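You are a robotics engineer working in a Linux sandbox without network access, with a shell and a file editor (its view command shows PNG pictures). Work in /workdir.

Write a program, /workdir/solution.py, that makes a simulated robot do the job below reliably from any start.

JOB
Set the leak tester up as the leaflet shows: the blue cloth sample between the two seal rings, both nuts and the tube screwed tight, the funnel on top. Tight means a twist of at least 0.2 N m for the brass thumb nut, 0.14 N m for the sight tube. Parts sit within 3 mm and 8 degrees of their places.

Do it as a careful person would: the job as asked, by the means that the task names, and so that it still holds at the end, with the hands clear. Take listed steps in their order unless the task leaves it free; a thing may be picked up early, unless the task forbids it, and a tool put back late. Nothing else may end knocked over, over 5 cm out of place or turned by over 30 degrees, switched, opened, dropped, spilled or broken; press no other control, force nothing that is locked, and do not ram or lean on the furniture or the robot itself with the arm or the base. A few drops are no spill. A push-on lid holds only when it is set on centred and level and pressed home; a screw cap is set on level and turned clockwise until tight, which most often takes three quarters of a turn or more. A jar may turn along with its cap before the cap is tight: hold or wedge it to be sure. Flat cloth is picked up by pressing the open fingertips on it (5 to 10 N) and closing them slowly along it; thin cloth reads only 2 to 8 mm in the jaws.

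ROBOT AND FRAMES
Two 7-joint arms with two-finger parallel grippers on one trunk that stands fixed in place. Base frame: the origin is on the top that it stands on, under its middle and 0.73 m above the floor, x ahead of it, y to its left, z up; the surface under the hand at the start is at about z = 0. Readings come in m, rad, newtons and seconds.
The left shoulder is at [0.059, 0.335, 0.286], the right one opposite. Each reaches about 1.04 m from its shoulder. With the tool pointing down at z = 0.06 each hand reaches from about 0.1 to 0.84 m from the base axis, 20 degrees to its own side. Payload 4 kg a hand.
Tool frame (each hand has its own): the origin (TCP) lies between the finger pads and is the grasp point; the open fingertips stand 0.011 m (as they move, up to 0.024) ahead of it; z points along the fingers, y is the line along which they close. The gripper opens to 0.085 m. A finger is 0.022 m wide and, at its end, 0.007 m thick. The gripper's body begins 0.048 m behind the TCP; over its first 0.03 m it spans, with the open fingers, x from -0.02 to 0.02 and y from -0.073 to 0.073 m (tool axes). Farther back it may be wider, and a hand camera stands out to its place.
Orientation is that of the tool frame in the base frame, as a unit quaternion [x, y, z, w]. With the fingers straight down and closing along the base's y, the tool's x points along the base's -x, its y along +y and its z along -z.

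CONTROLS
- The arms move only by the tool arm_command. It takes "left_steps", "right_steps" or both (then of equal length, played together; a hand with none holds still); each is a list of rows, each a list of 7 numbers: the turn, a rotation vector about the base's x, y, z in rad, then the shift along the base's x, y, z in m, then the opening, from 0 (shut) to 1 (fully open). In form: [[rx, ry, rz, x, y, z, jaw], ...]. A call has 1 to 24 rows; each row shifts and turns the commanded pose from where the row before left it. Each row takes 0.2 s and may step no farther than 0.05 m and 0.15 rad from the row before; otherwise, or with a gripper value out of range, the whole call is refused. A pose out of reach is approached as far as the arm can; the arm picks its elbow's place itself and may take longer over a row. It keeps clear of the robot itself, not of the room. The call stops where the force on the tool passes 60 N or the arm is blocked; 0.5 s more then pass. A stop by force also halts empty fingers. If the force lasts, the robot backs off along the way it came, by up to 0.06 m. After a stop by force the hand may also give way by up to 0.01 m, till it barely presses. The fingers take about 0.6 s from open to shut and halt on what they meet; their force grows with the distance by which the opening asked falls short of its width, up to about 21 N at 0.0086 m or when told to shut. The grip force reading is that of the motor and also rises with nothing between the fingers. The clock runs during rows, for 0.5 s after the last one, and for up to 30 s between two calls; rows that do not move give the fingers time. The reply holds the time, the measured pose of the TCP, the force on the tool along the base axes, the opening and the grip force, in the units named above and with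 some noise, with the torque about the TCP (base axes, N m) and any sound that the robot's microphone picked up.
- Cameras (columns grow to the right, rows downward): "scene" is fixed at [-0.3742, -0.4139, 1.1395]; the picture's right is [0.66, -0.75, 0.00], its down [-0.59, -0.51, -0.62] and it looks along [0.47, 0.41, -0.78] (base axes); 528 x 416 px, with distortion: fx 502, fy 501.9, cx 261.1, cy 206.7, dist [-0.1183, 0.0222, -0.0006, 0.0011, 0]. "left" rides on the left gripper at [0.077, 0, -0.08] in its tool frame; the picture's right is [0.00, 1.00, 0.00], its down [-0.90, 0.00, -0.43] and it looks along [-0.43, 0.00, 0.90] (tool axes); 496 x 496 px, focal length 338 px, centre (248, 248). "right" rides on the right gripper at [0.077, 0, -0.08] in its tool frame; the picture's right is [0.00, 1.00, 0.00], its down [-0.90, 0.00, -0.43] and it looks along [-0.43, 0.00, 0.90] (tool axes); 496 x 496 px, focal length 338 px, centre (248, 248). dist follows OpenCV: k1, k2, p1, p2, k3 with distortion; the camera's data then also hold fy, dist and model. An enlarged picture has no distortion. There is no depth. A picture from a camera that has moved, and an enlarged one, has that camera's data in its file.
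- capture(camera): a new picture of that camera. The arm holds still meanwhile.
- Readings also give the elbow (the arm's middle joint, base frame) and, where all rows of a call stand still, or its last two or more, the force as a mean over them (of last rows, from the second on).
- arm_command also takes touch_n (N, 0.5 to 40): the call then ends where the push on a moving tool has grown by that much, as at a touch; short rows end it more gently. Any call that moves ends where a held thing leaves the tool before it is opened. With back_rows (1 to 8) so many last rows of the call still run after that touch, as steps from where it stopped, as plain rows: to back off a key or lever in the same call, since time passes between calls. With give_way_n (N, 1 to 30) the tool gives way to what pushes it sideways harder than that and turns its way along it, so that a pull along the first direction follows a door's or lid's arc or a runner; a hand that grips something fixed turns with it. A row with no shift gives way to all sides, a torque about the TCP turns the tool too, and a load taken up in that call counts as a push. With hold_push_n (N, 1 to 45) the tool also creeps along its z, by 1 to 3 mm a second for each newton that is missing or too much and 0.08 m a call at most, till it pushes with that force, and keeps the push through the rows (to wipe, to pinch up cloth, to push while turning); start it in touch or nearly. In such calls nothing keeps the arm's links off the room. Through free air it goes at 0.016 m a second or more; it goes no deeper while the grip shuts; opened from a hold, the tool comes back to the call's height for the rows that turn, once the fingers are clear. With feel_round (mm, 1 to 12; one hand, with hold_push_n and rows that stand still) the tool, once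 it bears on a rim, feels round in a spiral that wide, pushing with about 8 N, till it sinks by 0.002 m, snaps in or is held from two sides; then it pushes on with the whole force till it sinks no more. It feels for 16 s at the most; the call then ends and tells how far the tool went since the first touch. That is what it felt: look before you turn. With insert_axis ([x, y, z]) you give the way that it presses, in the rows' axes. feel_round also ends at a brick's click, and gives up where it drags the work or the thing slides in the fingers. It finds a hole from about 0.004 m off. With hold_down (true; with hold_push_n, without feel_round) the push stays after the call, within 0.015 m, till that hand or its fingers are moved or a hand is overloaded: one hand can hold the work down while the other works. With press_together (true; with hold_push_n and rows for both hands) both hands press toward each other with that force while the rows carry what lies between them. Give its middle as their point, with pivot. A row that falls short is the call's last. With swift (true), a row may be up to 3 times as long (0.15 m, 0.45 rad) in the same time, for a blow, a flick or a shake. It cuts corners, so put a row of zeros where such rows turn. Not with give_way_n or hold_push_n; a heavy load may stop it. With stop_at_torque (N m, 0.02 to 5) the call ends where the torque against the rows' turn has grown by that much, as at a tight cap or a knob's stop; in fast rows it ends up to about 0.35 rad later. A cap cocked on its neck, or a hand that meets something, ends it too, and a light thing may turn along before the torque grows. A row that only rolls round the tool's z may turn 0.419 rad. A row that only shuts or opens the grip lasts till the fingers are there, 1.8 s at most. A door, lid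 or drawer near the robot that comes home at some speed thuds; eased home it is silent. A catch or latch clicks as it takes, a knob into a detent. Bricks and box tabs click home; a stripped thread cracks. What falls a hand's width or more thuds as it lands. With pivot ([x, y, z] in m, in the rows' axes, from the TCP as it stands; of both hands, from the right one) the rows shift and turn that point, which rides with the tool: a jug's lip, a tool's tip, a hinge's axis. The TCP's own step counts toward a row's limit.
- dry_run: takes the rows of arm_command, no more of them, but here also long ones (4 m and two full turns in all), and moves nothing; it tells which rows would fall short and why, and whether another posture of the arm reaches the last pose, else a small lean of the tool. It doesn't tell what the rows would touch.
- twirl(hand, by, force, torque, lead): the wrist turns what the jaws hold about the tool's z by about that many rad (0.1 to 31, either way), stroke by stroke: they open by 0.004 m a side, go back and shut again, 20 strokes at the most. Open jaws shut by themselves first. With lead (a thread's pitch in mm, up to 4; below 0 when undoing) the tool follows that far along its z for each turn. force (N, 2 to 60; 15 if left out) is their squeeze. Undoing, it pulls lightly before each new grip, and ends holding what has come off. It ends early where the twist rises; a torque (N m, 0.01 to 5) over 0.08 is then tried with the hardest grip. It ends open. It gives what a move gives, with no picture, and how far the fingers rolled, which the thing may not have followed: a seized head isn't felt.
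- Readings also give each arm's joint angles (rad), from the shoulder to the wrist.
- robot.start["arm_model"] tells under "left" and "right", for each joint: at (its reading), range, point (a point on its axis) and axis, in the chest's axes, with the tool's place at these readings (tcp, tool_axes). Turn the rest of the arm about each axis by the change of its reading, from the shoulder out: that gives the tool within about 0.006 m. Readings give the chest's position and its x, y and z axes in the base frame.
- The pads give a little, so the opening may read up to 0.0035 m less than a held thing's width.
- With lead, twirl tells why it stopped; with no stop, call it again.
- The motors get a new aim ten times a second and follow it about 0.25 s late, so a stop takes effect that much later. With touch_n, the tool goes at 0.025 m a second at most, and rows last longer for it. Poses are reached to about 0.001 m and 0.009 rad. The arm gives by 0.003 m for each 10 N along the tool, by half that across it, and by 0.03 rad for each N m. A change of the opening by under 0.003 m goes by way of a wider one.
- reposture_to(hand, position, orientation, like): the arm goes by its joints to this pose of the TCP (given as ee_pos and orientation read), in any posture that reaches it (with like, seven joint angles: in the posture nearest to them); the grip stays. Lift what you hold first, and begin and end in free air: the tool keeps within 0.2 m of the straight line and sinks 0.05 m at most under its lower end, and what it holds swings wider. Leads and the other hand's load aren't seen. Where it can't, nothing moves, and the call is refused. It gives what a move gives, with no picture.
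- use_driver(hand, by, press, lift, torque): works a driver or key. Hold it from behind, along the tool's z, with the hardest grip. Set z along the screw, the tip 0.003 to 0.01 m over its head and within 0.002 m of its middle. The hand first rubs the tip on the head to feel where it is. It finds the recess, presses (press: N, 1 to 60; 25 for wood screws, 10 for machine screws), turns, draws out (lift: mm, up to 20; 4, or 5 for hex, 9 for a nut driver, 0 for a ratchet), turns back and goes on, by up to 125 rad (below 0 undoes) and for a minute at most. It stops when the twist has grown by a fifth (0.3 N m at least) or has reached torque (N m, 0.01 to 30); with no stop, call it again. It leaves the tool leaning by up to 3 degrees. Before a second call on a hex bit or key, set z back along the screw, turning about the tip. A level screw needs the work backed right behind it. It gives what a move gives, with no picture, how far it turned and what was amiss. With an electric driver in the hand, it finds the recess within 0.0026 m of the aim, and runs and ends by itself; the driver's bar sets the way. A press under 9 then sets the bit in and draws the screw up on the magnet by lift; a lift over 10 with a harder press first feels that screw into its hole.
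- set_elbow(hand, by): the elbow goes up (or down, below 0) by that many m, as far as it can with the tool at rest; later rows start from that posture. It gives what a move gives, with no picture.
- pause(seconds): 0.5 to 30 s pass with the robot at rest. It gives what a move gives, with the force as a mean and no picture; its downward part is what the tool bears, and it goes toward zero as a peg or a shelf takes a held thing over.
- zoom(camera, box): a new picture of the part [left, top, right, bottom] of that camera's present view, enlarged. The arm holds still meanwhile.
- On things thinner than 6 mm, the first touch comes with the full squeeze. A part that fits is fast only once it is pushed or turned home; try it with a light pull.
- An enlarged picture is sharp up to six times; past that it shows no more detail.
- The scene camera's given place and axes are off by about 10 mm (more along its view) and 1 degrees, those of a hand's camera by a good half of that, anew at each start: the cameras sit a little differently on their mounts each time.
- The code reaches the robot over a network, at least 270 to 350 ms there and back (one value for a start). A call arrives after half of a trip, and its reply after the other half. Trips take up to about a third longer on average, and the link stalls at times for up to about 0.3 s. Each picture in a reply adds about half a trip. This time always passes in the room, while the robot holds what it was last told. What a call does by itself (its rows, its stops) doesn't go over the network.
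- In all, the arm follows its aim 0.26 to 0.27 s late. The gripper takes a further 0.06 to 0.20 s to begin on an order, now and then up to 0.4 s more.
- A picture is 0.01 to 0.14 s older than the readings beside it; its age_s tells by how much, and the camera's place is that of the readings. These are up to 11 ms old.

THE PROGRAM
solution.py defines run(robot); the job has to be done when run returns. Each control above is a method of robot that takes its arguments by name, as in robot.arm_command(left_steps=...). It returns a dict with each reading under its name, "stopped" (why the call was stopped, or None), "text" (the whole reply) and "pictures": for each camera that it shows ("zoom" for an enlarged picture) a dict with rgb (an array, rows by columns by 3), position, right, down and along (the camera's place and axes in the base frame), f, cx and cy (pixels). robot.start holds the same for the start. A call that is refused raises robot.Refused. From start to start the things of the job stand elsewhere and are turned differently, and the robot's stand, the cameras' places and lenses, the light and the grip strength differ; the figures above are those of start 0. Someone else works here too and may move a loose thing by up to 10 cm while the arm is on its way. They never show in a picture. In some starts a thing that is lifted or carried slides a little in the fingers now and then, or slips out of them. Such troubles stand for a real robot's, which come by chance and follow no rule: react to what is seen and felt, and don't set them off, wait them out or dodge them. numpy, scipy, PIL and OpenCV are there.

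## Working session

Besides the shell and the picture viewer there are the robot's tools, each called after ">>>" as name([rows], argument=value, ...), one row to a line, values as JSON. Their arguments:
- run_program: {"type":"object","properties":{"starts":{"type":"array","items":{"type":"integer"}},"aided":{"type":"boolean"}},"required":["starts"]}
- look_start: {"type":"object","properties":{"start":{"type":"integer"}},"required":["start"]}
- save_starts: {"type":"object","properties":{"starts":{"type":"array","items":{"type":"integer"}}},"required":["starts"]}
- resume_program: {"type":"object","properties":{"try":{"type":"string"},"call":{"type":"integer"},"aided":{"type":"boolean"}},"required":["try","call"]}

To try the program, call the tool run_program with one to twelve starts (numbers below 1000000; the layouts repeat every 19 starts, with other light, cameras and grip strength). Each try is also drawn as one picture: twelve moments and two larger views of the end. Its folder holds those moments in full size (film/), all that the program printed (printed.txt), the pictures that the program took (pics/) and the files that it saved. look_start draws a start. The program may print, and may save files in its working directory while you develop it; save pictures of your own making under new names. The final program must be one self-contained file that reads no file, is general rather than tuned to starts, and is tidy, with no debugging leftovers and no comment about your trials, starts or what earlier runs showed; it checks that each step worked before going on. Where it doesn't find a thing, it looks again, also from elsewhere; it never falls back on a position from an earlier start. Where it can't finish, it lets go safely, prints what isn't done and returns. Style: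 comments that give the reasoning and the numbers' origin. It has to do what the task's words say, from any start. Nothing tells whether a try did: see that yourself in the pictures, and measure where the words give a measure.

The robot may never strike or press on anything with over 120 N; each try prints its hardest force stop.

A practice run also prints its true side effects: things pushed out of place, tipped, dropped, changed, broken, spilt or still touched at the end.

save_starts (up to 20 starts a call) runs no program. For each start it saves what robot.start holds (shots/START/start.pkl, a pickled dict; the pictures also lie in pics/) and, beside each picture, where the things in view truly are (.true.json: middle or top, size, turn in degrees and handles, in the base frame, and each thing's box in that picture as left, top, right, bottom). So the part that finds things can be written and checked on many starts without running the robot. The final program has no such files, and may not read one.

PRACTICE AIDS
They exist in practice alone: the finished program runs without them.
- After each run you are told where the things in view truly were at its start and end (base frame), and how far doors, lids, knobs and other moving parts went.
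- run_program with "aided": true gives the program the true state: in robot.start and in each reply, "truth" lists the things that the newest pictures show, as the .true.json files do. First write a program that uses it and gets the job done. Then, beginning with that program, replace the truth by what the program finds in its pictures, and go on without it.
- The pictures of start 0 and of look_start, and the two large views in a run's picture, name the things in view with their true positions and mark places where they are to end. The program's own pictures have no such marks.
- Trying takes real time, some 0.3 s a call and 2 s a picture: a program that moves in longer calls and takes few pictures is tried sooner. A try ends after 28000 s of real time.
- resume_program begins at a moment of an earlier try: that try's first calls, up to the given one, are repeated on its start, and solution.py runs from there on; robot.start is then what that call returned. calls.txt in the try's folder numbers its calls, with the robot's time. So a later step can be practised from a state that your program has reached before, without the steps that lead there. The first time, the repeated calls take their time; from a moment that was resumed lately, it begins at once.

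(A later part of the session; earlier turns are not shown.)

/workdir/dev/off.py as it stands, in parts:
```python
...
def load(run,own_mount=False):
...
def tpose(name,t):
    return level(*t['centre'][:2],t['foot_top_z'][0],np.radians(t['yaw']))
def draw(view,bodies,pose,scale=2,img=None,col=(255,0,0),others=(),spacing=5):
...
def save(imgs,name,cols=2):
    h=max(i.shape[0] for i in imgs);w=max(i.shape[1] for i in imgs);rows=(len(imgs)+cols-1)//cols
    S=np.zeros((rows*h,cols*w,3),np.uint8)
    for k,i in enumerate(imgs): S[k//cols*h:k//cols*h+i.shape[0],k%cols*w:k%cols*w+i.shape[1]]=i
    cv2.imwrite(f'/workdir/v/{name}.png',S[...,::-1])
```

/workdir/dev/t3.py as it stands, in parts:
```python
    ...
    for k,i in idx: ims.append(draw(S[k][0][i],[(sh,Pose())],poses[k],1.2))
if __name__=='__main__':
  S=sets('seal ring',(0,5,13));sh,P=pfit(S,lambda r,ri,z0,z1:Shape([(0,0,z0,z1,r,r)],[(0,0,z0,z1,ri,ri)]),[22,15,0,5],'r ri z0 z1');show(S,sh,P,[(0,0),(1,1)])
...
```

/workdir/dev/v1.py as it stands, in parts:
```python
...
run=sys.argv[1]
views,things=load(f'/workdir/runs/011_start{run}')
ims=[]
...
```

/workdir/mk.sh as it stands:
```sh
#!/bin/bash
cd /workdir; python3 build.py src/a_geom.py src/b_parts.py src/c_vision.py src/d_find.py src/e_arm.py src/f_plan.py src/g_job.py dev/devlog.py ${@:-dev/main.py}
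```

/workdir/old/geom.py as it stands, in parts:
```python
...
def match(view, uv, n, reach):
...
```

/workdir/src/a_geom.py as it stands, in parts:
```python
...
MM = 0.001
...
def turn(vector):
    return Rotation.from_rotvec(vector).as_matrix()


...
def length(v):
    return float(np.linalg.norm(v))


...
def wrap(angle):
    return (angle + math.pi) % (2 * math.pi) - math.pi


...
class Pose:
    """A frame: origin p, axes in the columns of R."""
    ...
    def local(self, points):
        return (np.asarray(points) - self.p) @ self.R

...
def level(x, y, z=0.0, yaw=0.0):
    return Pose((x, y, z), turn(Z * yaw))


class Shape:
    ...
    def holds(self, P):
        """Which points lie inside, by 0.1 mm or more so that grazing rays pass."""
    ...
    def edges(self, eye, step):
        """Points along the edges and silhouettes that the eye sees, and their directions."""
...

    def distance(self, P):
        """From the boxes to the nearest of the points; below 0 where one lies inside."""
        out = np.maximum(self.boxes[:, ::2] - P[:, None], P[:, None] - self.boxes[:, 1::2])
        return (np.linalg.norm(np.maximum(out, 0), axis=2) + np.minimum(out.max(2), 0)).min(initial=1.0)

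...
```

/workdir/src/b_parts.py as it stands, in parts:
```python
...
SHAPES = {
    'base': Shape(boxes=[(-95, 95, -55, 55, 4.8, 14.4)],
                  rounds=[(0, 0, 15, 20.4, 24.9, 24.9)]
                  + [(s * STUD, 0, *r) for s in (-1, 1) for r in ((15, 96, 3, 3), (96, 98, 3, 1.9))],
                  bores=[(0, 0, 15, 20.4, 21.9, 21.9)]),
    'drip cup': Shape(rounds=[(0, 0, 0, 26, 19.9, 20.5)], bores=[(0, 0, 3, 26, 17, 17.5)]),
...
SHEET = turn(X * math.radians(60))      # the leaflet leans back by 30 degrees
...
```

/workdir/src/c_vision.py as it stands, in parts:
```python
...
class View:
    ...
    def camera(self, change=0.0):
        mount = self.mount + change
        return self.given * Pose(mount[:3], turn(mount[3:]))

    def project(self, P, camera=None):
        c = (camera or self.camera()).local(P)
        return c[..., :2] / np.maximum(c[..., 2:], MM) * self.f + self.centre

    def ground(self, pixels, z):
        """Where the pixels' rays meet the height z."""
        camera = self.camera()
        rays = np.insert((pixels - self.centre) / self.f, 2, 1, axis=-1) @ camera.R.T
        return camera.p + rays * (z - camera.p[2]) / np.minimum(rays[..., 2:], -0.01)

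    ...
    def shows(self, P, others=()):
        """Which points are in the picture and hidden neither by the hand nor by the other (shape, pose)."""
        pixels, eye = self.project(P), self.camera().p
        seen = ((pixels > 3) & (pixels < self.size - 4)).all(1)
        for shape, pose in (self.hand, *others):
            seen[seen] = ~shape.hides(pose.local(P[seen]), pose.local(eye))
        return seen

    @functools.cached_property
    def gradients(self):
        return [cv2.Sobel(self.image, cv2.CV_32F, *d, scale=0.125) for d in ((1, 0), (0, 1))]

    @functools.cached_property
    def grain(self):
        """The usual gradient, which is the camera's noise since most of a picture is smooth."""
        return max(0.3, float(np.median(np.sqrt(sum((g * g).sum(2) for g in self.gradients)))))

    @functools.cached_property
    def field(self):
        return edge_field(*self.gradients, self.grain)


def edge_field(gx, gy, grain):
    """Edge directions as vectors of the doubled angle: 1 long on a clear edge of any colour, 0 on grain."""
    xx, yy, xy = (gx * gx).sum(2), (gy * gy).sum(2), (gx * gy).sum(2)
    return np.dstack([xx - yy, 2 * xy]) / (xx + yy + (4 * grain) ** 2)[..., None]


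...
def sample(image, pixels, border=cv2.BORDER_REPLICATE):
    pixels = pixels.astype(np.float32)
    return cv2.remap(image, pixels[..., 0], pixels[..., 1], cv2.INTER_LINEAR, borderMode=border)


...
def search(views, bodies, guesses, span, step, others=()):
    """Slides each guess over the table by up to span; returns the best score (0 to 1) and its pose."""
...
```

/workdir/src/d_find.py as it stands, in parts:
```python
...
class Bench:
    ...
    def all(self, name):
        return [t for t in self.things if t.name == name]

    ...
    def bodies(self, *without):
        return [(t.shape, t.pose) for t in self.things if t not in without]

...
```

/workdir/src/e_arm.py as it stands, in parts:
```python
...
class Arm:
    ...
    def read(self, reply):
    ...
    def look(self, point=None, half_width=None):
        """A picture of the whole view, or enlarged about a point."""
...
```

View /workdir/v/a.png

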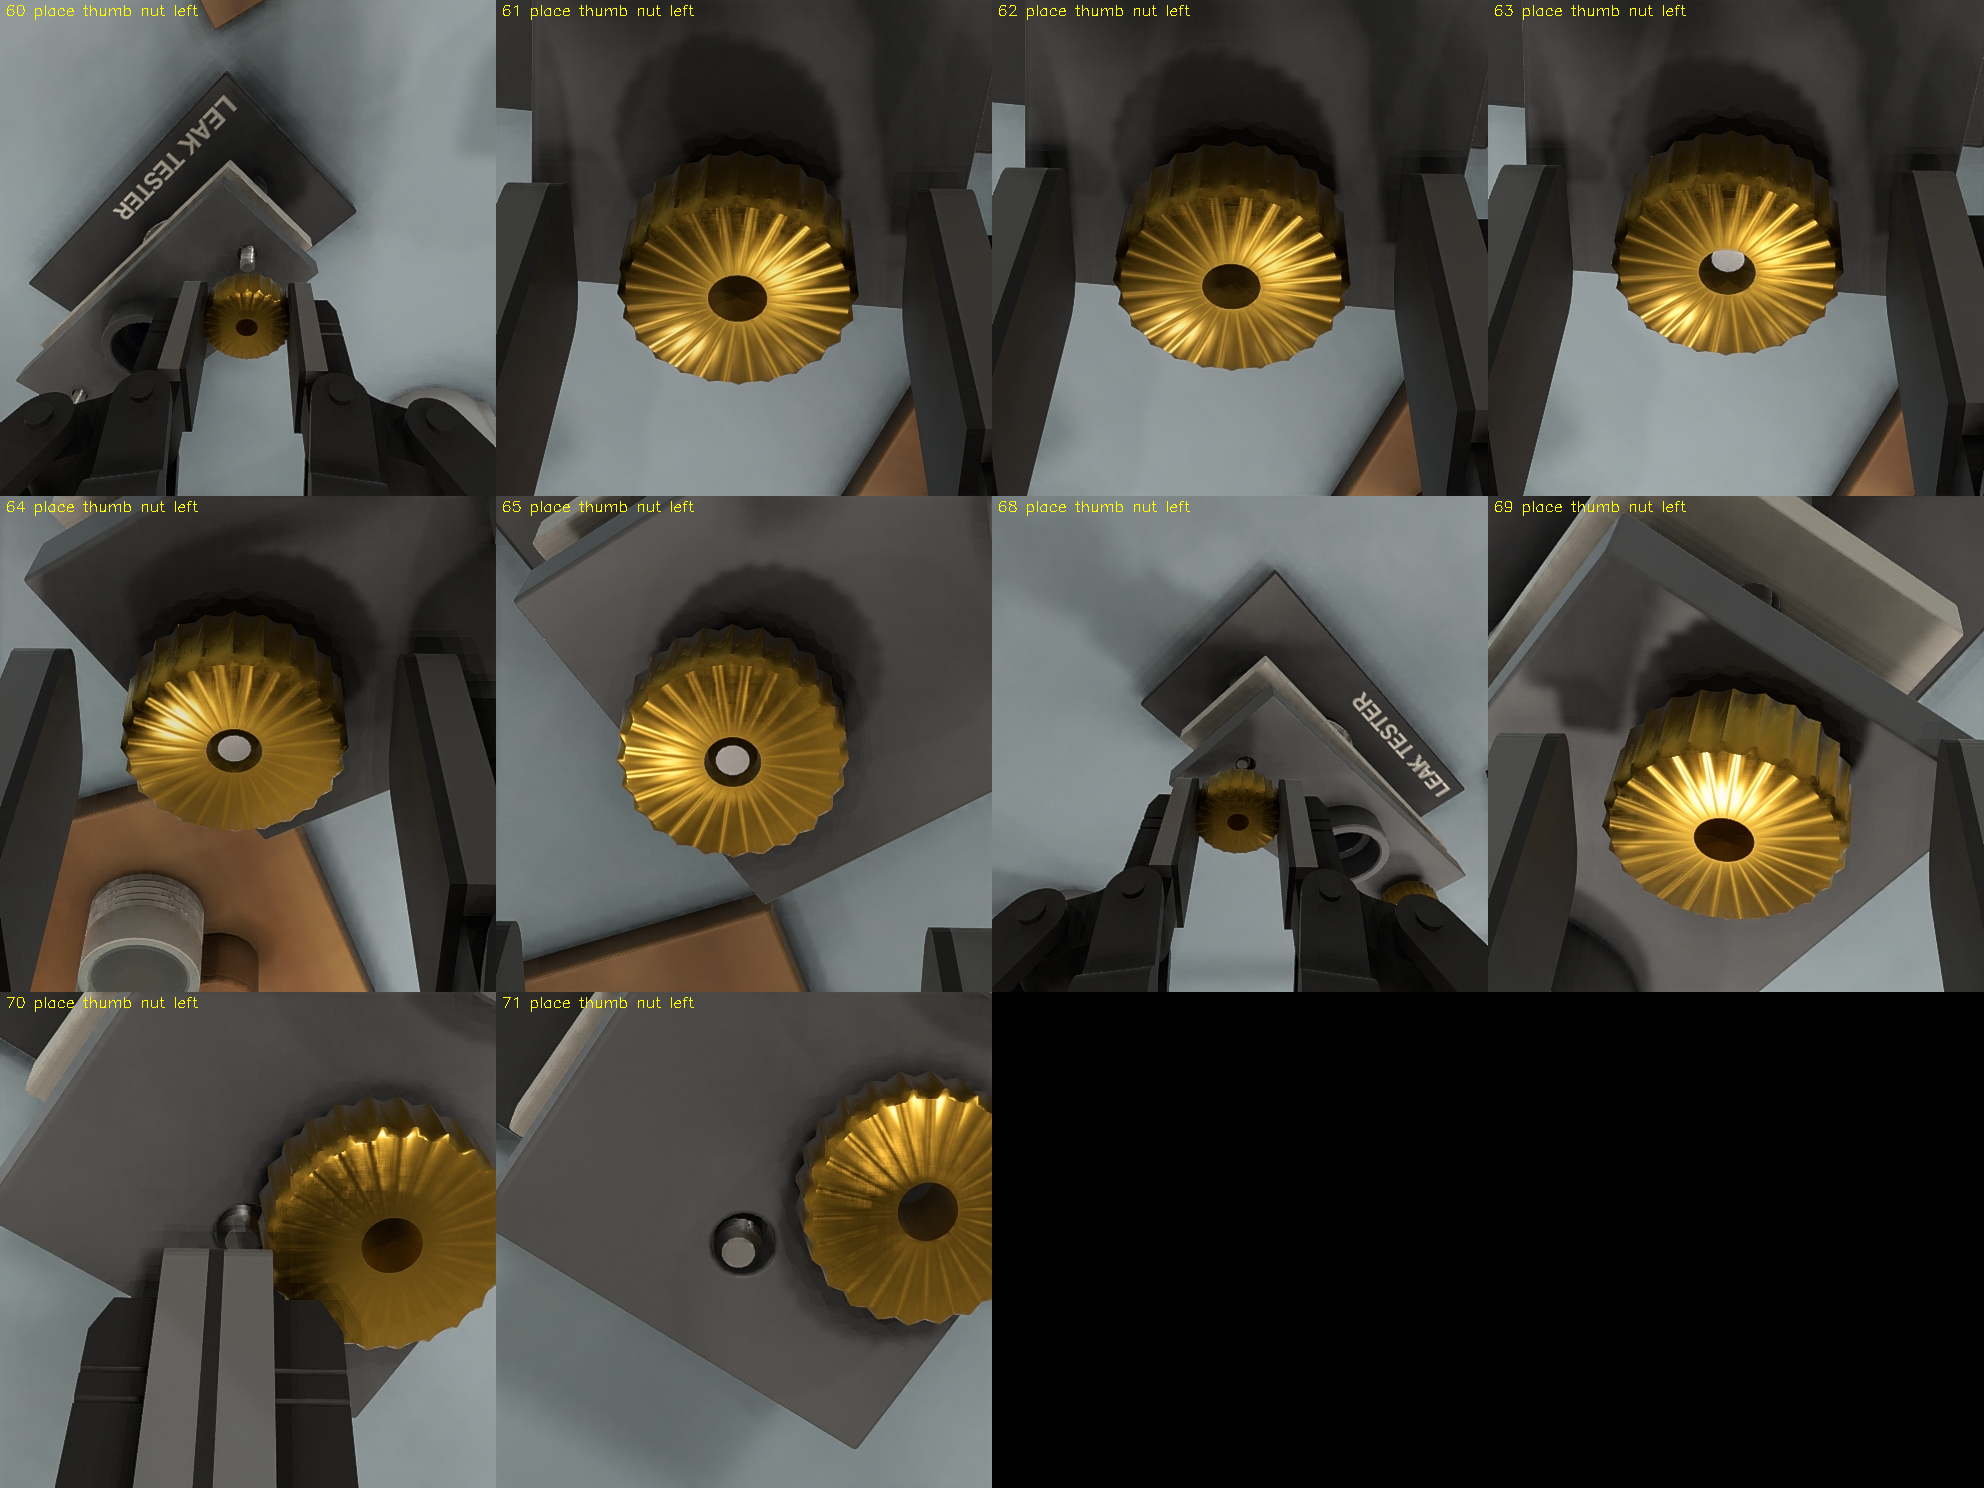

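View /workdir/runs/012_start7/film.png

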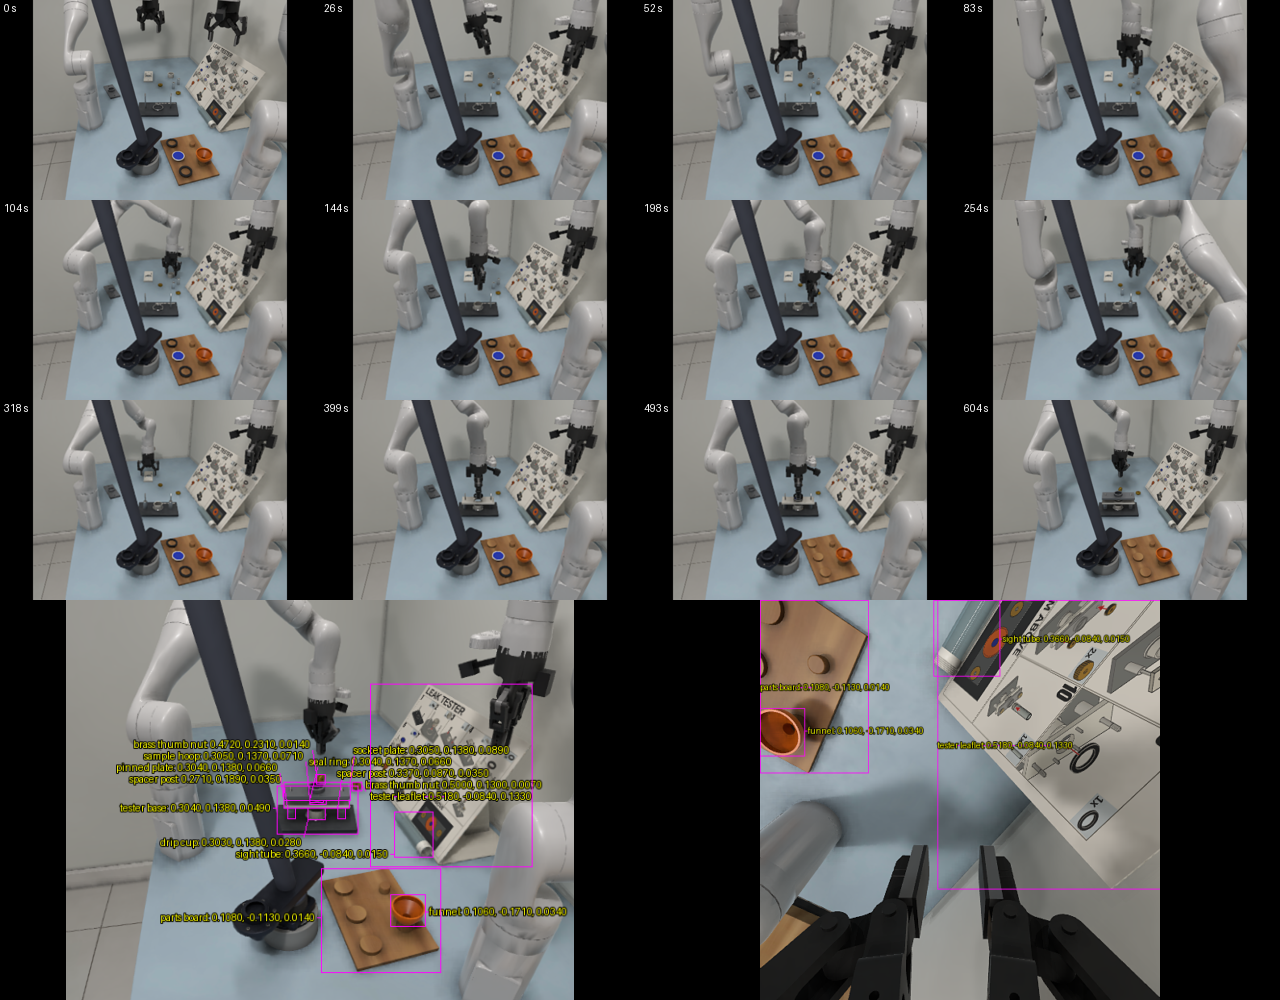

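```bash
cd /workdir
cat > dev/c1.py <<'E'
exec(open('/workdir/dev/off.py').read())
PRO={'base':[(x,y,14.4) for x in(-80,-40,40,80) for y in(-25,25)],'drip cup':[(19*np.cos(a),19*np.sin(a),26) for a in range(6)],
'spacer post':[(6.4*np.cos(a),6.4*np.sin(a),39.8) for a in range(6)],'pinned plate':[(x,y,9) for x in(-68,-45,45,68) for y in(-18,18)],'socket plate':[(x,y,9) for x in(-68,-45,45,68) for y in(-18,18)],
'seal ring':[(18.5*np.cos(a),18.5*np.sin(a),4.5) for a in range(6)],'sample hoop':[(10*np.cos(a),10*np.sin(a),4.5) for a in range(6)],'thumb nut':[(9*np.cos(a),9*np.sin(a),14) for a in range(6)],
'sight tube':[(10*np.cos(a),10*np.sin(a),12) for a in range(6)],'funnel':[(20*np.cos(a),20*np.sin(a),35) for a in range(6)],'parts board':[(x,0,8) for x in range(-90,91,30)]}
S={};T=[]
for run in sorted(glob.glob('/workdir/runs/011_*')):
    views,things=load(run)
    m={v.side:v.logged for v in views}
    for v in views:
        v.mount=m[v.side]
    for v in views:
        if v.tag not in('survey','survey2'): continue
        med=np.median(v.image[:300].reshape(-1,3),0)
        T.append(med)
        for name,t in things:
            if name not in PRO or t['tilt']>20: continue
            P=tpose(name,t)(np.array(PRO[name])*MM)
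            if v.shows(P).all():
                c=np.median(sample(v.image,v.project(P)[None])[0],0)
                S.setdefault(name,[]).append(np.r_[c,med])
    print(run[-7:],[np.median([np.median(v.image[:300].reshape(-1,3),0) for v in views if v.side==s],0).round() for s in('left','right')],np.round([v.grain for v in views[:2]],2))
def hsv(c): return cv2.cvtColor(np.float32(c)[None]/255,cv2.COLOR_RGB2HSV)[0]
def f(c):
    l=np.log(c+5);return np.c_[l[:,1],l[:,0]-l[:,1],l[:,2]-l[:,1]]
S['table']=np.c_[T,T]
for n,a in S.items():
    a=np.array(a);q=np.percentile(f(a[:,:3]),[3,50,97],axis=0).T;r=np.percentile(f(a[:,:3])-f(a[:,3:]),[3,50,97],axis=0).T
    print('%-13s'%n,len(a),'abs',*q,' rel',*r)
E
python3 dev/c1.py
```

```text
start20 [array([139., 152., 151.], dtype=float32), array([143., 159., 169.], dtype=float32)] [1.04 0.77]
start22 [array([143., 156., 156.], dtype=float32), array([164., 171., 163.], dtype=float32)] [1.22 0.87]
start23 [array([130., 149., 157.], dtype=float32), array([147., 155., 163.], dtype=float32)] [1.16 0.95]
start24 [array([ 99., 109., 110.], dtype=float32), array([132., 137., 133.], dtype=float32)] [1.03 0.81]
start25 [array([112., 121., 124.], dtype=float32), array([126., 142., 147.], dtype=float32)] [1.02 0.85]
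start26 [array([153., 164., 173.], dtype=float32), array([142., 175., 188.], dtype=float32)] [0.93 1.17]
start27 [array([125., 135., 134.], dtype=float32), array([124., 133., 127.], dtype=float32)] [1.14 0.74]
start29 [array([139., 155., 160.], dtype=float32), array([129., 146., 156.], dtype=float32)] [1.05 0.76]
start30 [array([128., 134., 130.], dtype=float32), array([135., 150., 149.], dtype=float32)] [0.86 0.73]
start32 [array([104., 110., 109.], dtype=float32), array([110., 115., 116.], dtype=float32)] [1.05 0.75]
start34 [array([122., 133., 140.], dtype=float32), array([133., 144., 151.], dtype=float32)] [1.23 0.84]
start36 [array([147., 149., 146.], dtype=float32), array([152., 164., 169.], dtype=float32)] [1.08 0.84]
drip cup      41 abs [5.02 5.27 5.46] [-0.01  0.03  0.07] [-0.1  -0.06 -0.02]  rel [0.1  0.22 0.44] [0.06 0.09 0.11] [-0.09 -0.08 -0.04]
spacer post   86 abs [4.67 5.2  5.55] [-0.04  0.    0.05] [-0.07 -0.03  0.01]  rel [-0.22  0.16  0.64] [0.02 0.08 0.11] [-0.07 -0.04  0.02]
seal ring     85 abs [3.57 3.94 4.24] [-0.07  0.06  0.14] [-0.14 -0.05  0.04]  rel [-1.34 -1.1  -0.95] [0.04 0.12 0.19] [-0.14 -0.07 -0.02]
sample hoop   42 abs [3.84 4.32 4.74] [-0.3  -0.14 -0.05] [0.56 0.77 1.  ]  rel [-1.09 -0.78 -0.42] [-0.26 -0.06  0.02] [0.54 0.74 0.98]
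sight tube    36 abs [4.35 4.55 4.77] [-0.05 -0.01  0.04] [-0.12 -0.06  0.01]  rel [-0.68 -0.51 -0.36] [-0.01  0.06  0.11] [-0.12 -0.07 -0.04]
parts board   36 abs [4.24 4.66 4.93] [0.15 0.27 0.4 ] [-0.41 -0.3  -0.19]  rel [-0.64 -0.4  -0.24] [0.28 0.34 0.4 ] [-0.41 -0.31 -0.24]
funnel        28 abs [3.75 4.19 4.45] [0.59 0.73 0.82] [-1.32 -1.06 -0.73]  rel [-1.47 -0.91 -0.56] [0.64 0.84 0.91] [-1.32 -1.1  -0.79]
base          33 abs [4.11 4.35 4.65] [-0.07  0.    0.06] [-0.07 -0.02  0.04]  rel [-0.89 -0.69 -0.44] [-0.    0.08  0.1 ] [-0.05 -0.03  0.03]
thumb nut     86 abs [4.36 4.78 5.32] [0.09 0.25 0.32] [-1.2  -1.02 -0.36]  rel [-0.63 -0.26  0.33] [0.16 0.32 0.37] [-1.21 -1.02 -0.39]
pinned plate  30 abs [4.99 5.29 5.51] [-0.02  0.03  0.09] [-0.12 -0.08 -0.03]  rel [0.06 0.31 0.45] [0.04 0.11 0.12] [-0.1  -0.09 -0.03]
socket plate  31 abs [4.4  4.63 4.93] [-0.05  0.    0.07] [-0.06 -0.03  0.03]  rel [-0.56 -0.35 -0.12] [0.01 0.08 0.1 ] [-0.04 -0.03  0.05]
table         132 abs [4.75 5.04 5.26] [-0.15 -0.07  0.03] [-0.08  0.01  0.08]  rel [0. 0. 0.] [0. 0. 0.] [0. 0. 0.]
```

```bash
cd /workdir && python3 - <<'E'
s=open('src/c_vision.py').read()
s=s.replace('''    @functools.cached_property
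    def gradients(self):
        return [cv2.Sobel(self.image, cv2.CV_32F, *d, scale=0.125) for d in ((1, 0), (0, 1))]

    @functools.cached_property
    def grain(self):
        """The usual gradient, which is the camera's noise since most of a picture is smooth."""
        return max(0.3, float(np.median(np.sqrt(sum((g * g).sum(2) for g in self.gradients)))))

    @functools.cached_property
    def field(self):
        return edge_field(*self.gradients, self.grain)


def edge_field(gx, gy, grain):
    """Edge directions as vectors of the doubled angle: 1 long on a clear edge of any colour, 0 on grain."""
    xx, yy, xy = (gx * gx).sum(2), (gy * gy).sum(2), (gx * gy).sum(2)
    return np.dstack([xx - yy, 2 * xy]) / (xx + yy + (4 * grain) ** 2)[..., None]
''','''    def uncovered(self, bodies):
        """1 where the picture shows neither the hand nor one of the bodies."""
        mask, camera, (hand, tool) = np.ones(self.size[::-1], np.float32), self.camera(), self.hand
        for P in [*tool(hand.corners).reshape(-1, 8, 3), *(pose(shape.skin) for shape, pose in bodies)]:
            P = P[camera.local(P)[:, 2] > 2 * MM]
            if len(P):
                cv2.fillConvexPoly(mask, cv2.convexHull(self.project(P).clip(-9999, 9999).astype(np.int32)), 0)
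        return cv2.erode(mask, np.ones((5, 5)), borderValue=0)

    @functools.cached_property
    def grain(self):
        """The usual gradient, which is the camera's noise since most of a picture is smooth."""
        xx, yy, _ = gradient_products(self.image)
        return max(0.3, math.sqrt(np.median(xx + yy)))

    @functools.cached_property
    def field(self):
        return edge_field(self.image, self.grain)

    @functools.cached_property
    def tints(self):
        """Per pixel, as logarithms: its green against the table's, its red and its blue against its green."""
        red, green, blue = cv2.split(np.log(self.image + 5))
        return np.dstack([green - np.median(green[self.uncovered([]) > 0]), red - green, blue - green])


def gradient_products(image):
    gx, gy = (cv2.Sobel(image, cv2.CV_32F, *d, scale=0.125) for d in ((1, 0), (0, 1)))
    return [cv2.transform(product, np.ones((1, 3))) for product in (gx * gx, gy * gy, gx * gy)]


def edge_field(image, grain):
    """Edge directions as vectors of the doubled angle: 1 long on a clear edge of any colour, 0 on grain."""
    xx, yy, xy = gradient_products(image)
    energy = xx + yy + (4 * grain) ** 2
    return cv2.merge([(xx - yy) / energy, 2 * xy / energy])
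''')
open('src/c_vision.py','w').write(s)
E
cat > dev/f0.py <<'E'
# chart prototype
class Chart:
    """The edges in some pictures, laid on level planes and averaged: on each plane only what lies at its
    height coincides. What the bodies hide is left out."""
    CELL = 3 * MM
    CORNER = np.array([-0.15, -0.6])
    CELLS = 340, 480    # along x and y: all that the hands can reach

    def __init__(self, views, bodies):
        self.sources = [(view, view.uncovered(bodies)) for view in views]
        self.layer = functools.cache(self.layer)

    def layer(self, index):
        """For eight directions, how well each cell at that height matches an edge with that normal."""
        fine = self.CELL / 2
        total = np.zeros((2 * self.CELLS[1], 2 * self.CELLS[0], 3), np.float32)
        for view, mask in self.sources:
            corners = view.ground(view.size * np.array([(0, 0), (0, 1), (1, 0), (1, 1)]), index * self.CELL)
            corners = np.clip((corners[:, :2] - self.CORNER) / fine, 0, total.shape[1::-1]).astype(int)
            low, size = corners.min(0), np.ptp(corners, axis=0)
            if size.min() < 2:
                continue
            camera, (cx, cy) = view.camera(), view.centre
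            origin = np.r_[self.CORNER + (low - 0.5) * fine, index * self.CELL] - camera.p
            warp = np.array([[view.f, 0, cx], [0, view.f, cy], [0, 0, 1]]) @ camera.R.T @ np.c_[X * fine, Y * fine, origin]
            image, seen = (cv2.warpPerspective(a, warp, size, flags=cv2.INTER_LINEAR | cv2.WARP_INVERSE_MAP) for a in (view.image, mask))
            total[low[1]:low[1] + size[1], low[0]:low[0] + size[0]] += cv2.merge([edge_field(image, view.grain), np.ones_like(seen)]) * seen[..., None]
        a, b, count = cv2.split(total)
        a, b = a / (count + 0.3), b / (count + 0.3)
        return [np.maximum(np.maximum(m[::2, ::2], m[1::2, ::2]), np.maximum(m[::2, 1::2], m[1::2, 1::2]))
                for m in (a * math.cos(k * math.pi / 4) + b * math.sin(k * math.pi / 4) for k in range(8))]

    def peaks(self, shape, rest, count, most=3):
        """The likeliest poses of a shape that rests so; count turns are tried."""
        size = length(shape.high - shape.low)
        P, T = shape.edges(rest.local(Z * 0.4), max(size / 25, 2.5 * MM))
        P, T = rest(P), T @ rest.R.T
        P, T = P[abs(T[:, 2]) < 0.5], T[abs(T[:, 2]) < 0.5]
        best, best_yaw = np.zeros((2, *self.CELLS[::-1]), np.float32)
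        for yaw in count:
            score = np.zeros_like(best)
            cells = np.round(P @ turn(Z * yaw).T / self.CELL).astype(int)
            normals = np.round((np.arctan2(T[:, 1], T[:, 0]) + yaw + math.pi / 2) * 8 / math.pi).astype(int) % 8
            h, w = best.shape
            for (i, j, k), normal in zip(cells, normals):
                score[max(-j, 0):h - max(j, 0), max(-i, 0):w - max(i, 0)] += self.layer(k)[normal][max(j, 0):h - max(-j, 0), max(i, 0):w - max(-i, 0)]
            best_yaw[score > best] = yaw
            best = np.maximum(best, score)
        found = []
        for _ in range(most):
            _, score, _, cell = cv2.minMaxLoc(best)
            found.append((score / len(P), level(*self.CORNER + np.array(cell) * self.CELL, 0, best_yaw[cell[::-1]]) * rest))
            cv2.circle(best, cell, int(size / 3 / self.CELL), 0, -1)
        return found

def resting(shape, tilt, floor):
    """The shape tipped by that angle, with its middle over the origin and its lowest point on the floor."""
    R = turn(Y * tilt)
    middle = R @ shape.middle
    return Pose((-middle[0], -middle[1], floor - (shape.skin @ R.T)[:, 2].min()*(tilt>0)), R)
E
cat > dev/f1.py <<'E'
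exec(open('/workdir/dev/off.py').read());exec(open('/workdir/dev/f0.py').read())
def truth_pose(name,t):
    c=np.array(t['centre']);yaw=np.radians(t['yaw'])
    pose=level(*c[:2],t['foot_top_z'][0],yaw)
    if name=='leaflet': pose=level(*c[:2],0,yaw)*Pose((0,-.0988,0),SHEET)
    elif t['tilt']>20:
        a=yaw-np.pi/2;tl=np.radians(t['tilt']);R=turn(Z*a)@turn(Y*tl);pose=Pose(c-R@SHAPES[name].middle,R)
    return pose
H={'base':[(0,0)],'parts board':[(0,0)],'pinned plate':[(0,0)],'socket plate':[(0,0)],'drip cup':[(0,0),(90,0),(180,0)],'spacer post':[(0,0),(90,0)],'thumb nut':[(0,0),(90,0),(180,0)],
'seal ring':[(0,16)],'sample hoop':[(0,16)],'sight tube':[(0,8),(90,0)],'funnel':[(0,10),(63,0)]}
if __name__=='__main__':
  for run in sys.argv[1:]:
    views,things=load(f'/workdir/runs/011_start{run}')
    m={v.side:v.logged for v in views}
    for v in views: v.mount=m[v.side]
    vs=[v for v in views if v.tag!='calib']
    known=[(SHAPES[n],truth_pose(n,t)) for n,t in things if n=='leaflet']+[(SHAPES['column'],level(*p)) for p in((0,0),(.06,.33),(.06,-.33))]
    t0=time.time();ch=Chart(vs,known)
    for name,hs in H.items():
        sh=SHAPES[name];size=length(sh.high-sh.low)
        for tilt,fl in hs:
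            rnd=len(sh.boxes)==0 and tilt%180==0
            yaws=[0] if rnd else np.arange(0,np.pi*(1 if 'plate' in name or name in('base','spacer post') else 2),8*MM/size)
            t1=time.time()
            pk=ch.peaks(sh,resting(sh,np.radians(tilt),fl*MM),yaws,4)
            print('%-13s %3d'%(name,tilt),' '.join('%.2f%s'%(sc,'*' if any(n==name and length((p(sh.middle)-t['centre'])[:2])<.008 for n,t in things) else ' ') for sc,p in pk),'  %.1fs'%(time.time()-t1),[t['tilt'] for n,t in things if n==name])
    print(run,time.time()-t0,ch.layer.cache_info())
    save([np.uint8(np.clip(np.max(ch.layer(k),0),0,1)*255)[...,None].repeat(3,2) for k in(3,5,9,13)],'a',4)
E
python3 dev/f1.py 24 23
```

```text
base            0 0.74* 0.37  0.33  0.27    4.6s [0]
parts board     0 0.74* 0.30  0.27  0.26    6.9s [0]
pinned plate    0 0.60* 0.49  0.31  0.29    2.1s [0]
socket plate    0 0.72* 0.67  0.44  0.42    1.9s [0]
drip cup        0 0.83* 0.72  0.71  0.70    0.3s [0]
drip cup       90 0.60* 0.57  0.56  0.51    1.0s [0]
drip cup      180 0.91* 0.88  0.78  0.75    0.0s [0]
spacer post     0 0.62* 0.58* 0.28  0.26    0.0s [0, 0]
spacer post    90 0.70  0.66  0.60  0.59    0.5s [0, 0]
thumb nut       0 0.73* 0.70* 0.58  0.58    0.0s [0, 0]
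thumb nut      90 0.55  0.55  0.55  0.54    0.2s [0, 0]
thumb nut     180 0.62* 0.62* 0.52  0.51    0.0s [0, 0]
seal ring       0 0.86* 0.84* 0.80  0.79    0.0s [0, 0]
sample hoop     0 0.91* 0.88  0.85  0.82    0.0s [0]
sight tube      0 0.47  0.40  0.40  0.39    0.2s [90]
sight tube     90 0.71* 0.43  0.42  0.42    2.1s [90]
funnel          0 0.83* 0.35  0.33  0.30    0.5s [0]
funnel         63 0.50  0.50  0.50  0.49    1.7s [0]
24 22.31117868423462 CacheInfo(hits=83705, misses=21, maxsize=None, currsize=21)
base            0 0.73* 0.36  0.30  0.29    3.6s [0]
parts board     0 0.80* 0.34  0.28  0.28    6.3s [0]
pinned plate    0 0.60* 0.49  0.33  0.31    2.6s [0]
socket plate    0 0.72* 0.63  0.44  0.43    2.0s [0]
drip cup        0 0.84* 0.72  0.72  0.72    0.3s [0]
drip cup       90 0.61  0.59  0.59* 0.57    0.8s [0]
drip cup      180 0.93* 0.88  0.80  0.77    0.0s [0]
spacer post     0 0.58* 0.56* 0.32  0.32    0.0s [0, 0]
spacer post    90 0.69  0.67  0.66  0.64    0.4s [0, 0]
thumb nut       0 0.73* 0.72* 0.60  0.58    0.0s [0, 0]
thumb nut      90 0.54  0.53  0.52  0.52    0.2s [0, 0]
thumb nut     180 0.63* 0.59* 0.55  0.53    0.0s [0, 0]
seal ring       0 0.87* 0.86* 0.81  0.79    0.0s [0, 0]
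sample hoop     0 0.94* 0.88  0.86  0.84    0.0s [0]
sight tube      0 0.69* 0.48  0.47  0.37    0.2s [0]
sight tube     90 0.43  0.41  0.41  0.40    1.9s [0]
funnel          0 0.33  0.31  0.31  0.30    0.5s [62]
funnel         63 0.63* 0.50  0.50  0.49    1.7s [62]
23 20.601618766784668 CacheInfo(hits=83705, misses=21, maxsize=None, currsize=21)
```

View /workdir/v/a.png

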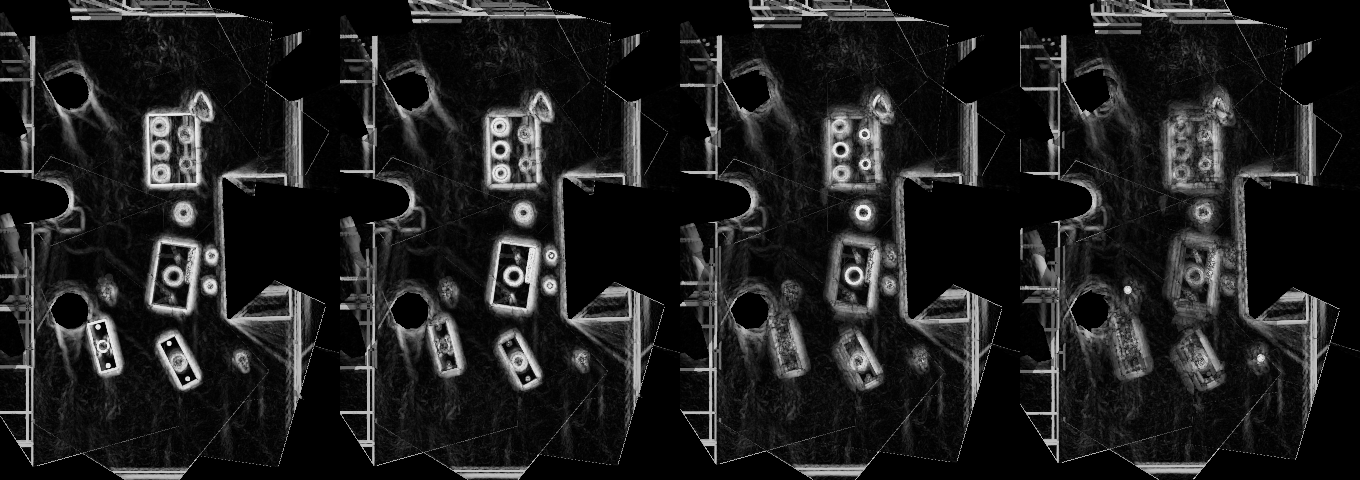

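```bash
cd /workdir && python3 - <<'E'
s=open('src/a_geom.py').read()
s=s.replace('''    def distance(self, P):''','''    @functools.cached_property
    def filling(self):
        """Points spread evenly through the solid."""
        points = np.stack(np.meshgrid(*np.linspace(self.low, self.high, 17).T), -1).reshape(-1, 3)
        return points[self.holds(points)][::7]

    def distance(self, P):''')
open('src/a_geom.py','w').write(s)
E
cat > dev/f0.py <<'E'
# chart prototype
class Chart:
    """The edges in some pictures, laid on level planes and averaged: on each plane only what lies at its
    height coincides. What the bodies hide is left out."""
    CELL = 3 * MM
    CORNER = np.array([-0.12, -0.6, 0.0])
    CELLS = 320, 480    # along x and y: all that the hands can reach
    BORDER = 80

    def __init__(self, views, bodies):
        self.sources = [(view, view.uncovered(bodies)) for view in views]
        self.layer = functools.cache(self.layer)

    def layer(self, index):
        """How well each cell at that height matches an edge (percent), for eight directions of the edge."""
        fine = self.CELL / 2
        total = np.zeros((2 * self.CELLS[1], 2 * self.CELLS[0], 3), np.float32)
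        for view, mask in self.sources:
            corners = view.ground(view.size * np.array([(0, 0), (0, 1), (1, 0), (1, 1)]), index * self.CELL)
            corners = np.clip((corners - self.CORNER)[:, :2] / fine, 0, total.shape[1::-1]).astype(int)
            (i, j), (w, h) = corners.min(0), np.ptp(corners, axis=0)
            if min(w, h) < 2:
                continue
            camera, (cx, cy) = view.camera(), view.centre
            plane = np.c_[X * fine, Y * fine, self.CORNER + np.array([i - 0.5, j - 0.5, 2 * index]) * fine - camera.p]
            warp = np.array([[view.f, 0, cx], [0, view.f, cy], [0, 0, 1]]) @ camera.R.T @ plane
            image, seen = (cv2.warpPerspective(source, warp, (w, h), flags=cv2.INTER_LINEAR | cv2.WARP_INVERSE_MAP,
                                               borderMode=cv2.BORDER_REPLICATE) for source in (view.image, mask))
            total[j:j + h, i:i + w] += cv2.merge([*(part * seen for part in cv2.split(edge_field(image, view.grain))), seen])
        a, b, count = cv2.split(total)
        a, b = (100 * part / (count + 0.3) for part in (a, b))
        matches = (-a * math.cos(k * math.pi / 4) - b * math.sin(k * math.pi / 4) for k in range(8))
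        return [np.pad(cv2.dilate(match, np.ones((2, 2)))[1::2, 1::2].astype(np.int16), self.BORDER) for match in matches]

    def peaks(self, shape, rest, yaws, count):
        """The likeliest poses of a shape that rests so, each with its match."""
        size, (w, h) = length(shape.high - shape.low), self.CELLS
        P, T = shape.edges(rest.local(Z * 0.4), max(min(size / 20, 8 * MM), 2.5 * MM))
        P, T = rest(P), T @ rest.R.T
        P, T = (a[(abs(T[:, 2]) < 0.9) & (P[:, 2] < (0.16 if size < 0.3 else 0.08))] for a in (P, T))
        best, best_yaw = np.zeros((2, h, w), np.int16)
        for n, yaw in enumerate(yaws):
            score = np.zeros_like(best)
            cells = np.round(P @ turn(Z * yaw).T / self.CELL + (self.BORDER, self.BORDER, 0)).astype(int)
            directions = np.round((np.arctan2(T[:, 1], T[:, 0]) + yaw) * 8 / math.pi).astype(int) % 8
            for (i, j, k), direction in zip(cells.tolist(), directions):
                score += self.layer(k)[direction][j:j + h, i:i + w]
            best_yaw[score > best] = n
            best = np.maximum(best, score)
        found = []
        for _ in range(count):
            _, score, _, (i, j) = cv2.minMaxLoc(best)
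            found.append((score / len(P) / 100, level(*self.CORNER + np.array([i, j, 0]) * self.CELL, yaws[best_yaw[j, i]]) * rest))
            cv2.circle(best, (i, j), int(min(size / 3, 0.05) / self.CELL), 0, -1)
        return found

def resting(shape, tilt, floor):
    """The shape tipped by that angle, with its middle over the origin and its lowest point on the floor."""
    R = turn(Y * tilt)
    middle = R @ shape.middle
    return Pose((-middle[0], -middle[1], floor - (shape.skin @ R.T)[:, 2].min()*(tilt>0)), R)
E
cat > dev/f2.py <<'E'
sys_argv=__import__('sys').argv
exec(open('/workdir/dev/f1.py').read().split("if __name__")[0])
for run in sorted(glob.glob('/workdir/runs/011_*')):
  views,things=load(run)
  tp=[truth_pose(n,t) for n,t in things if n=='leaflet'][0]
  known=[(SHAPES['column'],level(*p)) for p in((0,0),(.06,.33),(.06,-.33))]
  for sel in ([0,1],[0,1,2]):
    vs=[views[i] for i in sel]
    t0=time.time();ch=Chart(vs,known)
    sh=SHAPES['leaflet']
    pk=ch.peaks(sh,Pose(R=SHEET),np.arange(-2.8,-.3,.04),5)
    out=[]
    for sc,p in pk:
        s2,p2=search(vs,[(sh,Pose())],[p],.012,2*MM)
        out.append('%.2f/%.2f%s'%(sc,s2,'*' if length(p2.p-tp.p)<.03 and abs(wrap(p.yaw-tp.yaw))<.1 else ' '))
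    print(run[-2:],sel,*out,'%.1f'%(time.time()-t0))
E
python3 dev/f2.py
```

```text
20 [0, 1] 0.57/0.56* 0.37/0.32  0.36/0.27  0.29/0.21  0.29/0.16  1.7
20 [0, 1, 2] 0.51/0.45* 0.33/0.32  0.32/0.22  0.30/0.17  0.29/0.23  2.2
22 [0, 1] 0.60/0.55* 0.33/0.21  0.29/0.24  0.29/0.22  0.29/0.13  1.8
22 [0, 1, 2] 0.64/0.63* 0.31/0.22  0.31/0.23  0.30/0.26  0.30/0.49  2.4
23 [0, 1] 0.60/0.73* 0.34/0.21  0.33/0.29  0.31/0.28  0.29/0.18  1.7
23 [0, 1, 2] 0.59/0.57* 0.34/0.22  0.31/0.27  0.31/0.28  0.29/0.18  2.2
24 [0, 1] 0.64/0.79* 0.33/0.36  0.32/0.32  0.29/0.28  0.29/0.23  2.1
24 [0, 1, 2] 0.60/0.60* 0.33/0.36  0.30/0.22  0.30/0.31  0.29/0.15  2.8
25 [0, 1] 0.62/0.47* 0.38/0.29  0.35/0.20  0.34/0.35  0.34/0.29  1.9
25 [0, 1, 2] 0.64/0.64* 0.36/0.32  0.36/0.23  0.35/0.20  0.34/0.35  2.2
26 [0, 1] 0.56/0.36* 0.39/0.36  0.33/0.17  0.32/0.20  0.30/0.16  1.9
26 [0, 1, 2] 0.50/0.47* 0.32/0.15  0.30/0.21  0.29/0.17  0.28/0.16  2.6
27 [0, 1] 0.58/0.67* 0.40/0.41  0.36/0.16  0.35/0.36  0.33/0.21  2.5
27 [0, 1, 2] 0.48/0.51* 0.36/0.16  0.31/0.22  0.30/0.02  0.30/0.30  2.4
29 [0, 1] 0.55/0.60* 0.32/0.28  0.30/0.32  0.29/0.20  0.29/0.30  1.8
29 [0, 1, 2] 0.55/0.59* 0.36/0.21  0.32/0.26  0.30/0.32  0.29/0.20  2.1
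30 [0, 1] 0.57/0.48* 0.38/0.17  0.36/0.26  0.36/0.13  0.35/0.28  1.7
30 [0, 1, 2] 0.46/0.35* 0.38/0.17  0.35/0.22  0.35/0.19  0.32/0.16  2.1
32 [0, 1] 0.63/0.74* 0.34/0.38  0.34/0.38  0.34/0.14  0.33/0.26  1.8
32 [0, 1, 2] 0.60/0.60* 0.34/0.14  0.33/0.32  0.32/0.25  0.30/0.31  2.5
34 [0, 1] 0.55/0.42* 0.33/0.21  0.33/0.25  0.31/0.32  0.30/0.15  2.2
34 [0, 1, 2] 0.54/0.44* 0.34/0.31  0.33/0.21  0.33/0.25  0.31/0.16  2.9
36 [0, 1] 0.62/0.65* 0.37/0.31  0.36/0.39  0.34/0.22  0.33/0.18  2.0
36 [0, 1, 2] 0.56/0.52* 0.37/0.31  0.37/0.38  0.34/0.22  0.33/0.26  2.6
```

```bash
cd /workdir && cat > dev/c2.py <<'E'
exec(open('/workdir/dev/f1.py').read().split("if __name__")[0])
S={}
for run in sorted(glob.glob('/workdir/runs/011_*')):
    views,things=load(run)
    m={v.side:v.logged for v in views}
    for v in views: v.mount=m[v.side]
    for name,t in things:
        P=truth_pose(name,t)(SHAPES[name].filling if name!='leaflet' else np.array([(x,y,0) for x in np.linspace(.11,.13,5) for y in np.linspace(.041,.061,5)]))
        per=[]
        for v in views:
            if v.tag=='calib': continue
            seen=v.shows(P)
            if seen.mean()>.6: per.append(np.median(sample(v.tints,v.project(P[seen])[None])[0],0))
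        S.setdefault(name+(' lying' if t['tilt']>20 else ''),[]).extend(per)
        S.setdefault(name+(' lying' if t['tilt']>20 else '')+' all',[]).append(np.median(per,0))
for n,a in sorted(S.items()):
    print('%-22s'%n,len(a),*np.percentile(a,[0,50,100],axis=0).T)
print({n:len(s.filling) for n,s in SHAPES.items()})
E
python3 dev/c2.py
```

```text
base                   53 [-1.   -0.68 -0.2 ] [-0.13  0.    0.08] [-0.08 -0.02  0.09]
base all               12 [-0.89 -0.68 -0.44] [-0.05  0.01  0.07] [-0.07 -0.03  0.02]
drip cup               55 [-0.44 -0.28  0.11] [-0.06  0.02  0.08] [-0.11 -0.05 -0.01]
drip cup all           12 [-0.35 -0.28 -0.19] [-0.02  0.03  0.07] [-0.11 -0.06 -0.03]
funnel                 39 [-1.51 -0.94 -0.77] [0.54 0.71 0.83] [-1.23 -0.97 -0.54]
funnel all             9 [-1.   -0.95 -0.89] [0.64 0.72 0.77] [-1.1  -0.99 -0.85]
funnel lying           17 [-0.93 -0.56 -0.44] [0.63 0.69 0.73] [-1.01 -0.79 -0.69]
funnel lying all       3 [-0.58 -0.58 -0.52] [0.66 0.69 0.71] [-0.88 -0.79 -0.78]
leaflet                60 [-1.08 -0.76 -0.59] [0.54 0.67 0.75] [-0.74 -0.63 -0.33]
leaflet all            12 [-0.91 -0.77 -0.65] [0.56 0.68 0.74] [-0.72 -0.62 -0.54]
parts board            56 [-0.72 -0.5  -0.31] [0.11 0.26 0.34] [-0.43 -0.3  -0.15]
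parts board all        12 [-0.62 -0.5  -0.42] [0.12 0.24 0.32] [-0.35 -0.29 -0.17]
pinned plate           52 [-0.21  0.27  0.43] [-0.02  0.03  0.09] [-0.12 -0.08 -0.03]
pinned plate all       12 [0.17 0.26 0.34] [-0.02  0.04  0.09] [-0.12 -0.08 -0.03]
sample hoop            50 [-1.14 -0.72 -0.29] [-0.33 -0.11  0.03] [0.44 0.73 1.  ]
sample hoop all        12 [-0.94 -0.69 -0.47] [-0.19 -0.11 -0.08] [0.55 0.73 0.84]
seal ring              101 [-1.39 -1.11 -0.86] [-0.08  0.08  0.2 ] [-0.24 -0.08  0.06]
seal ring all          24 [-1.26 -1.13 -1.  ] [-0.07  0.08  0.19] [-0.22 -0.07  0.06]
sight tube             38 [-0.72 -0.42 -0.19] [-0.09 -0.03  0.05] [-0.12 -0.05  0.01]
sight tube all         8 [-0.52 -0.45 -0.32] [-0.06 -0.02  0.03] [-0.08 -0.06 -0.01]
sight tube lying       18 [-0.19 -0.14  0.06] [-0.22 -0.13 -0.07] [-0.04  0.01  0.09]
sight tube lying all   4 [-0.15 -0.14 -0.07] [-0.21 -0.16 -0.12] [-0.02  0.02  0.08]
socket plate           42 [-0.65 -0.39 -0.12] [-0.06  0.    0.07] [-0.06 -0.02  0.04]
socket plate all       12 [-0.54 -0.41 -0.32] [-0.05  0.    0.06] [-0.06 -0.03  0.03]
spacer post            116 [-0.38 -0.14  0.53] [-0.21 -0.09  0.03] [-0.05  0.02  0.13]
spacer post all        24 [-0.28 -0.14  0.13] [-0.15 -0.08 -0.03] [-0.02  0.02  0.08]
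thumb nut              122 [-0.69 -0.32  0.25] [0.06 0.22 0.32] [-1.15 -0.91 -0.1 ]
thumb nut all          24 [-0.52 -0.34 -0.13] [0.18 0.23 0.29] [-1.02 -0.91 -0.77]
{'base': 38, 'drip cup': 122, 'spacer post': 335, 'pinned plate': 177, 'seal ring': 206, 'sample hoop': 414, 'socket plate': 192, 'thumb nut': 315, 'sight tube': 160, 'funnel': 87, 'parts board': 155, 'leaflet': 483, 'column': 414}
```

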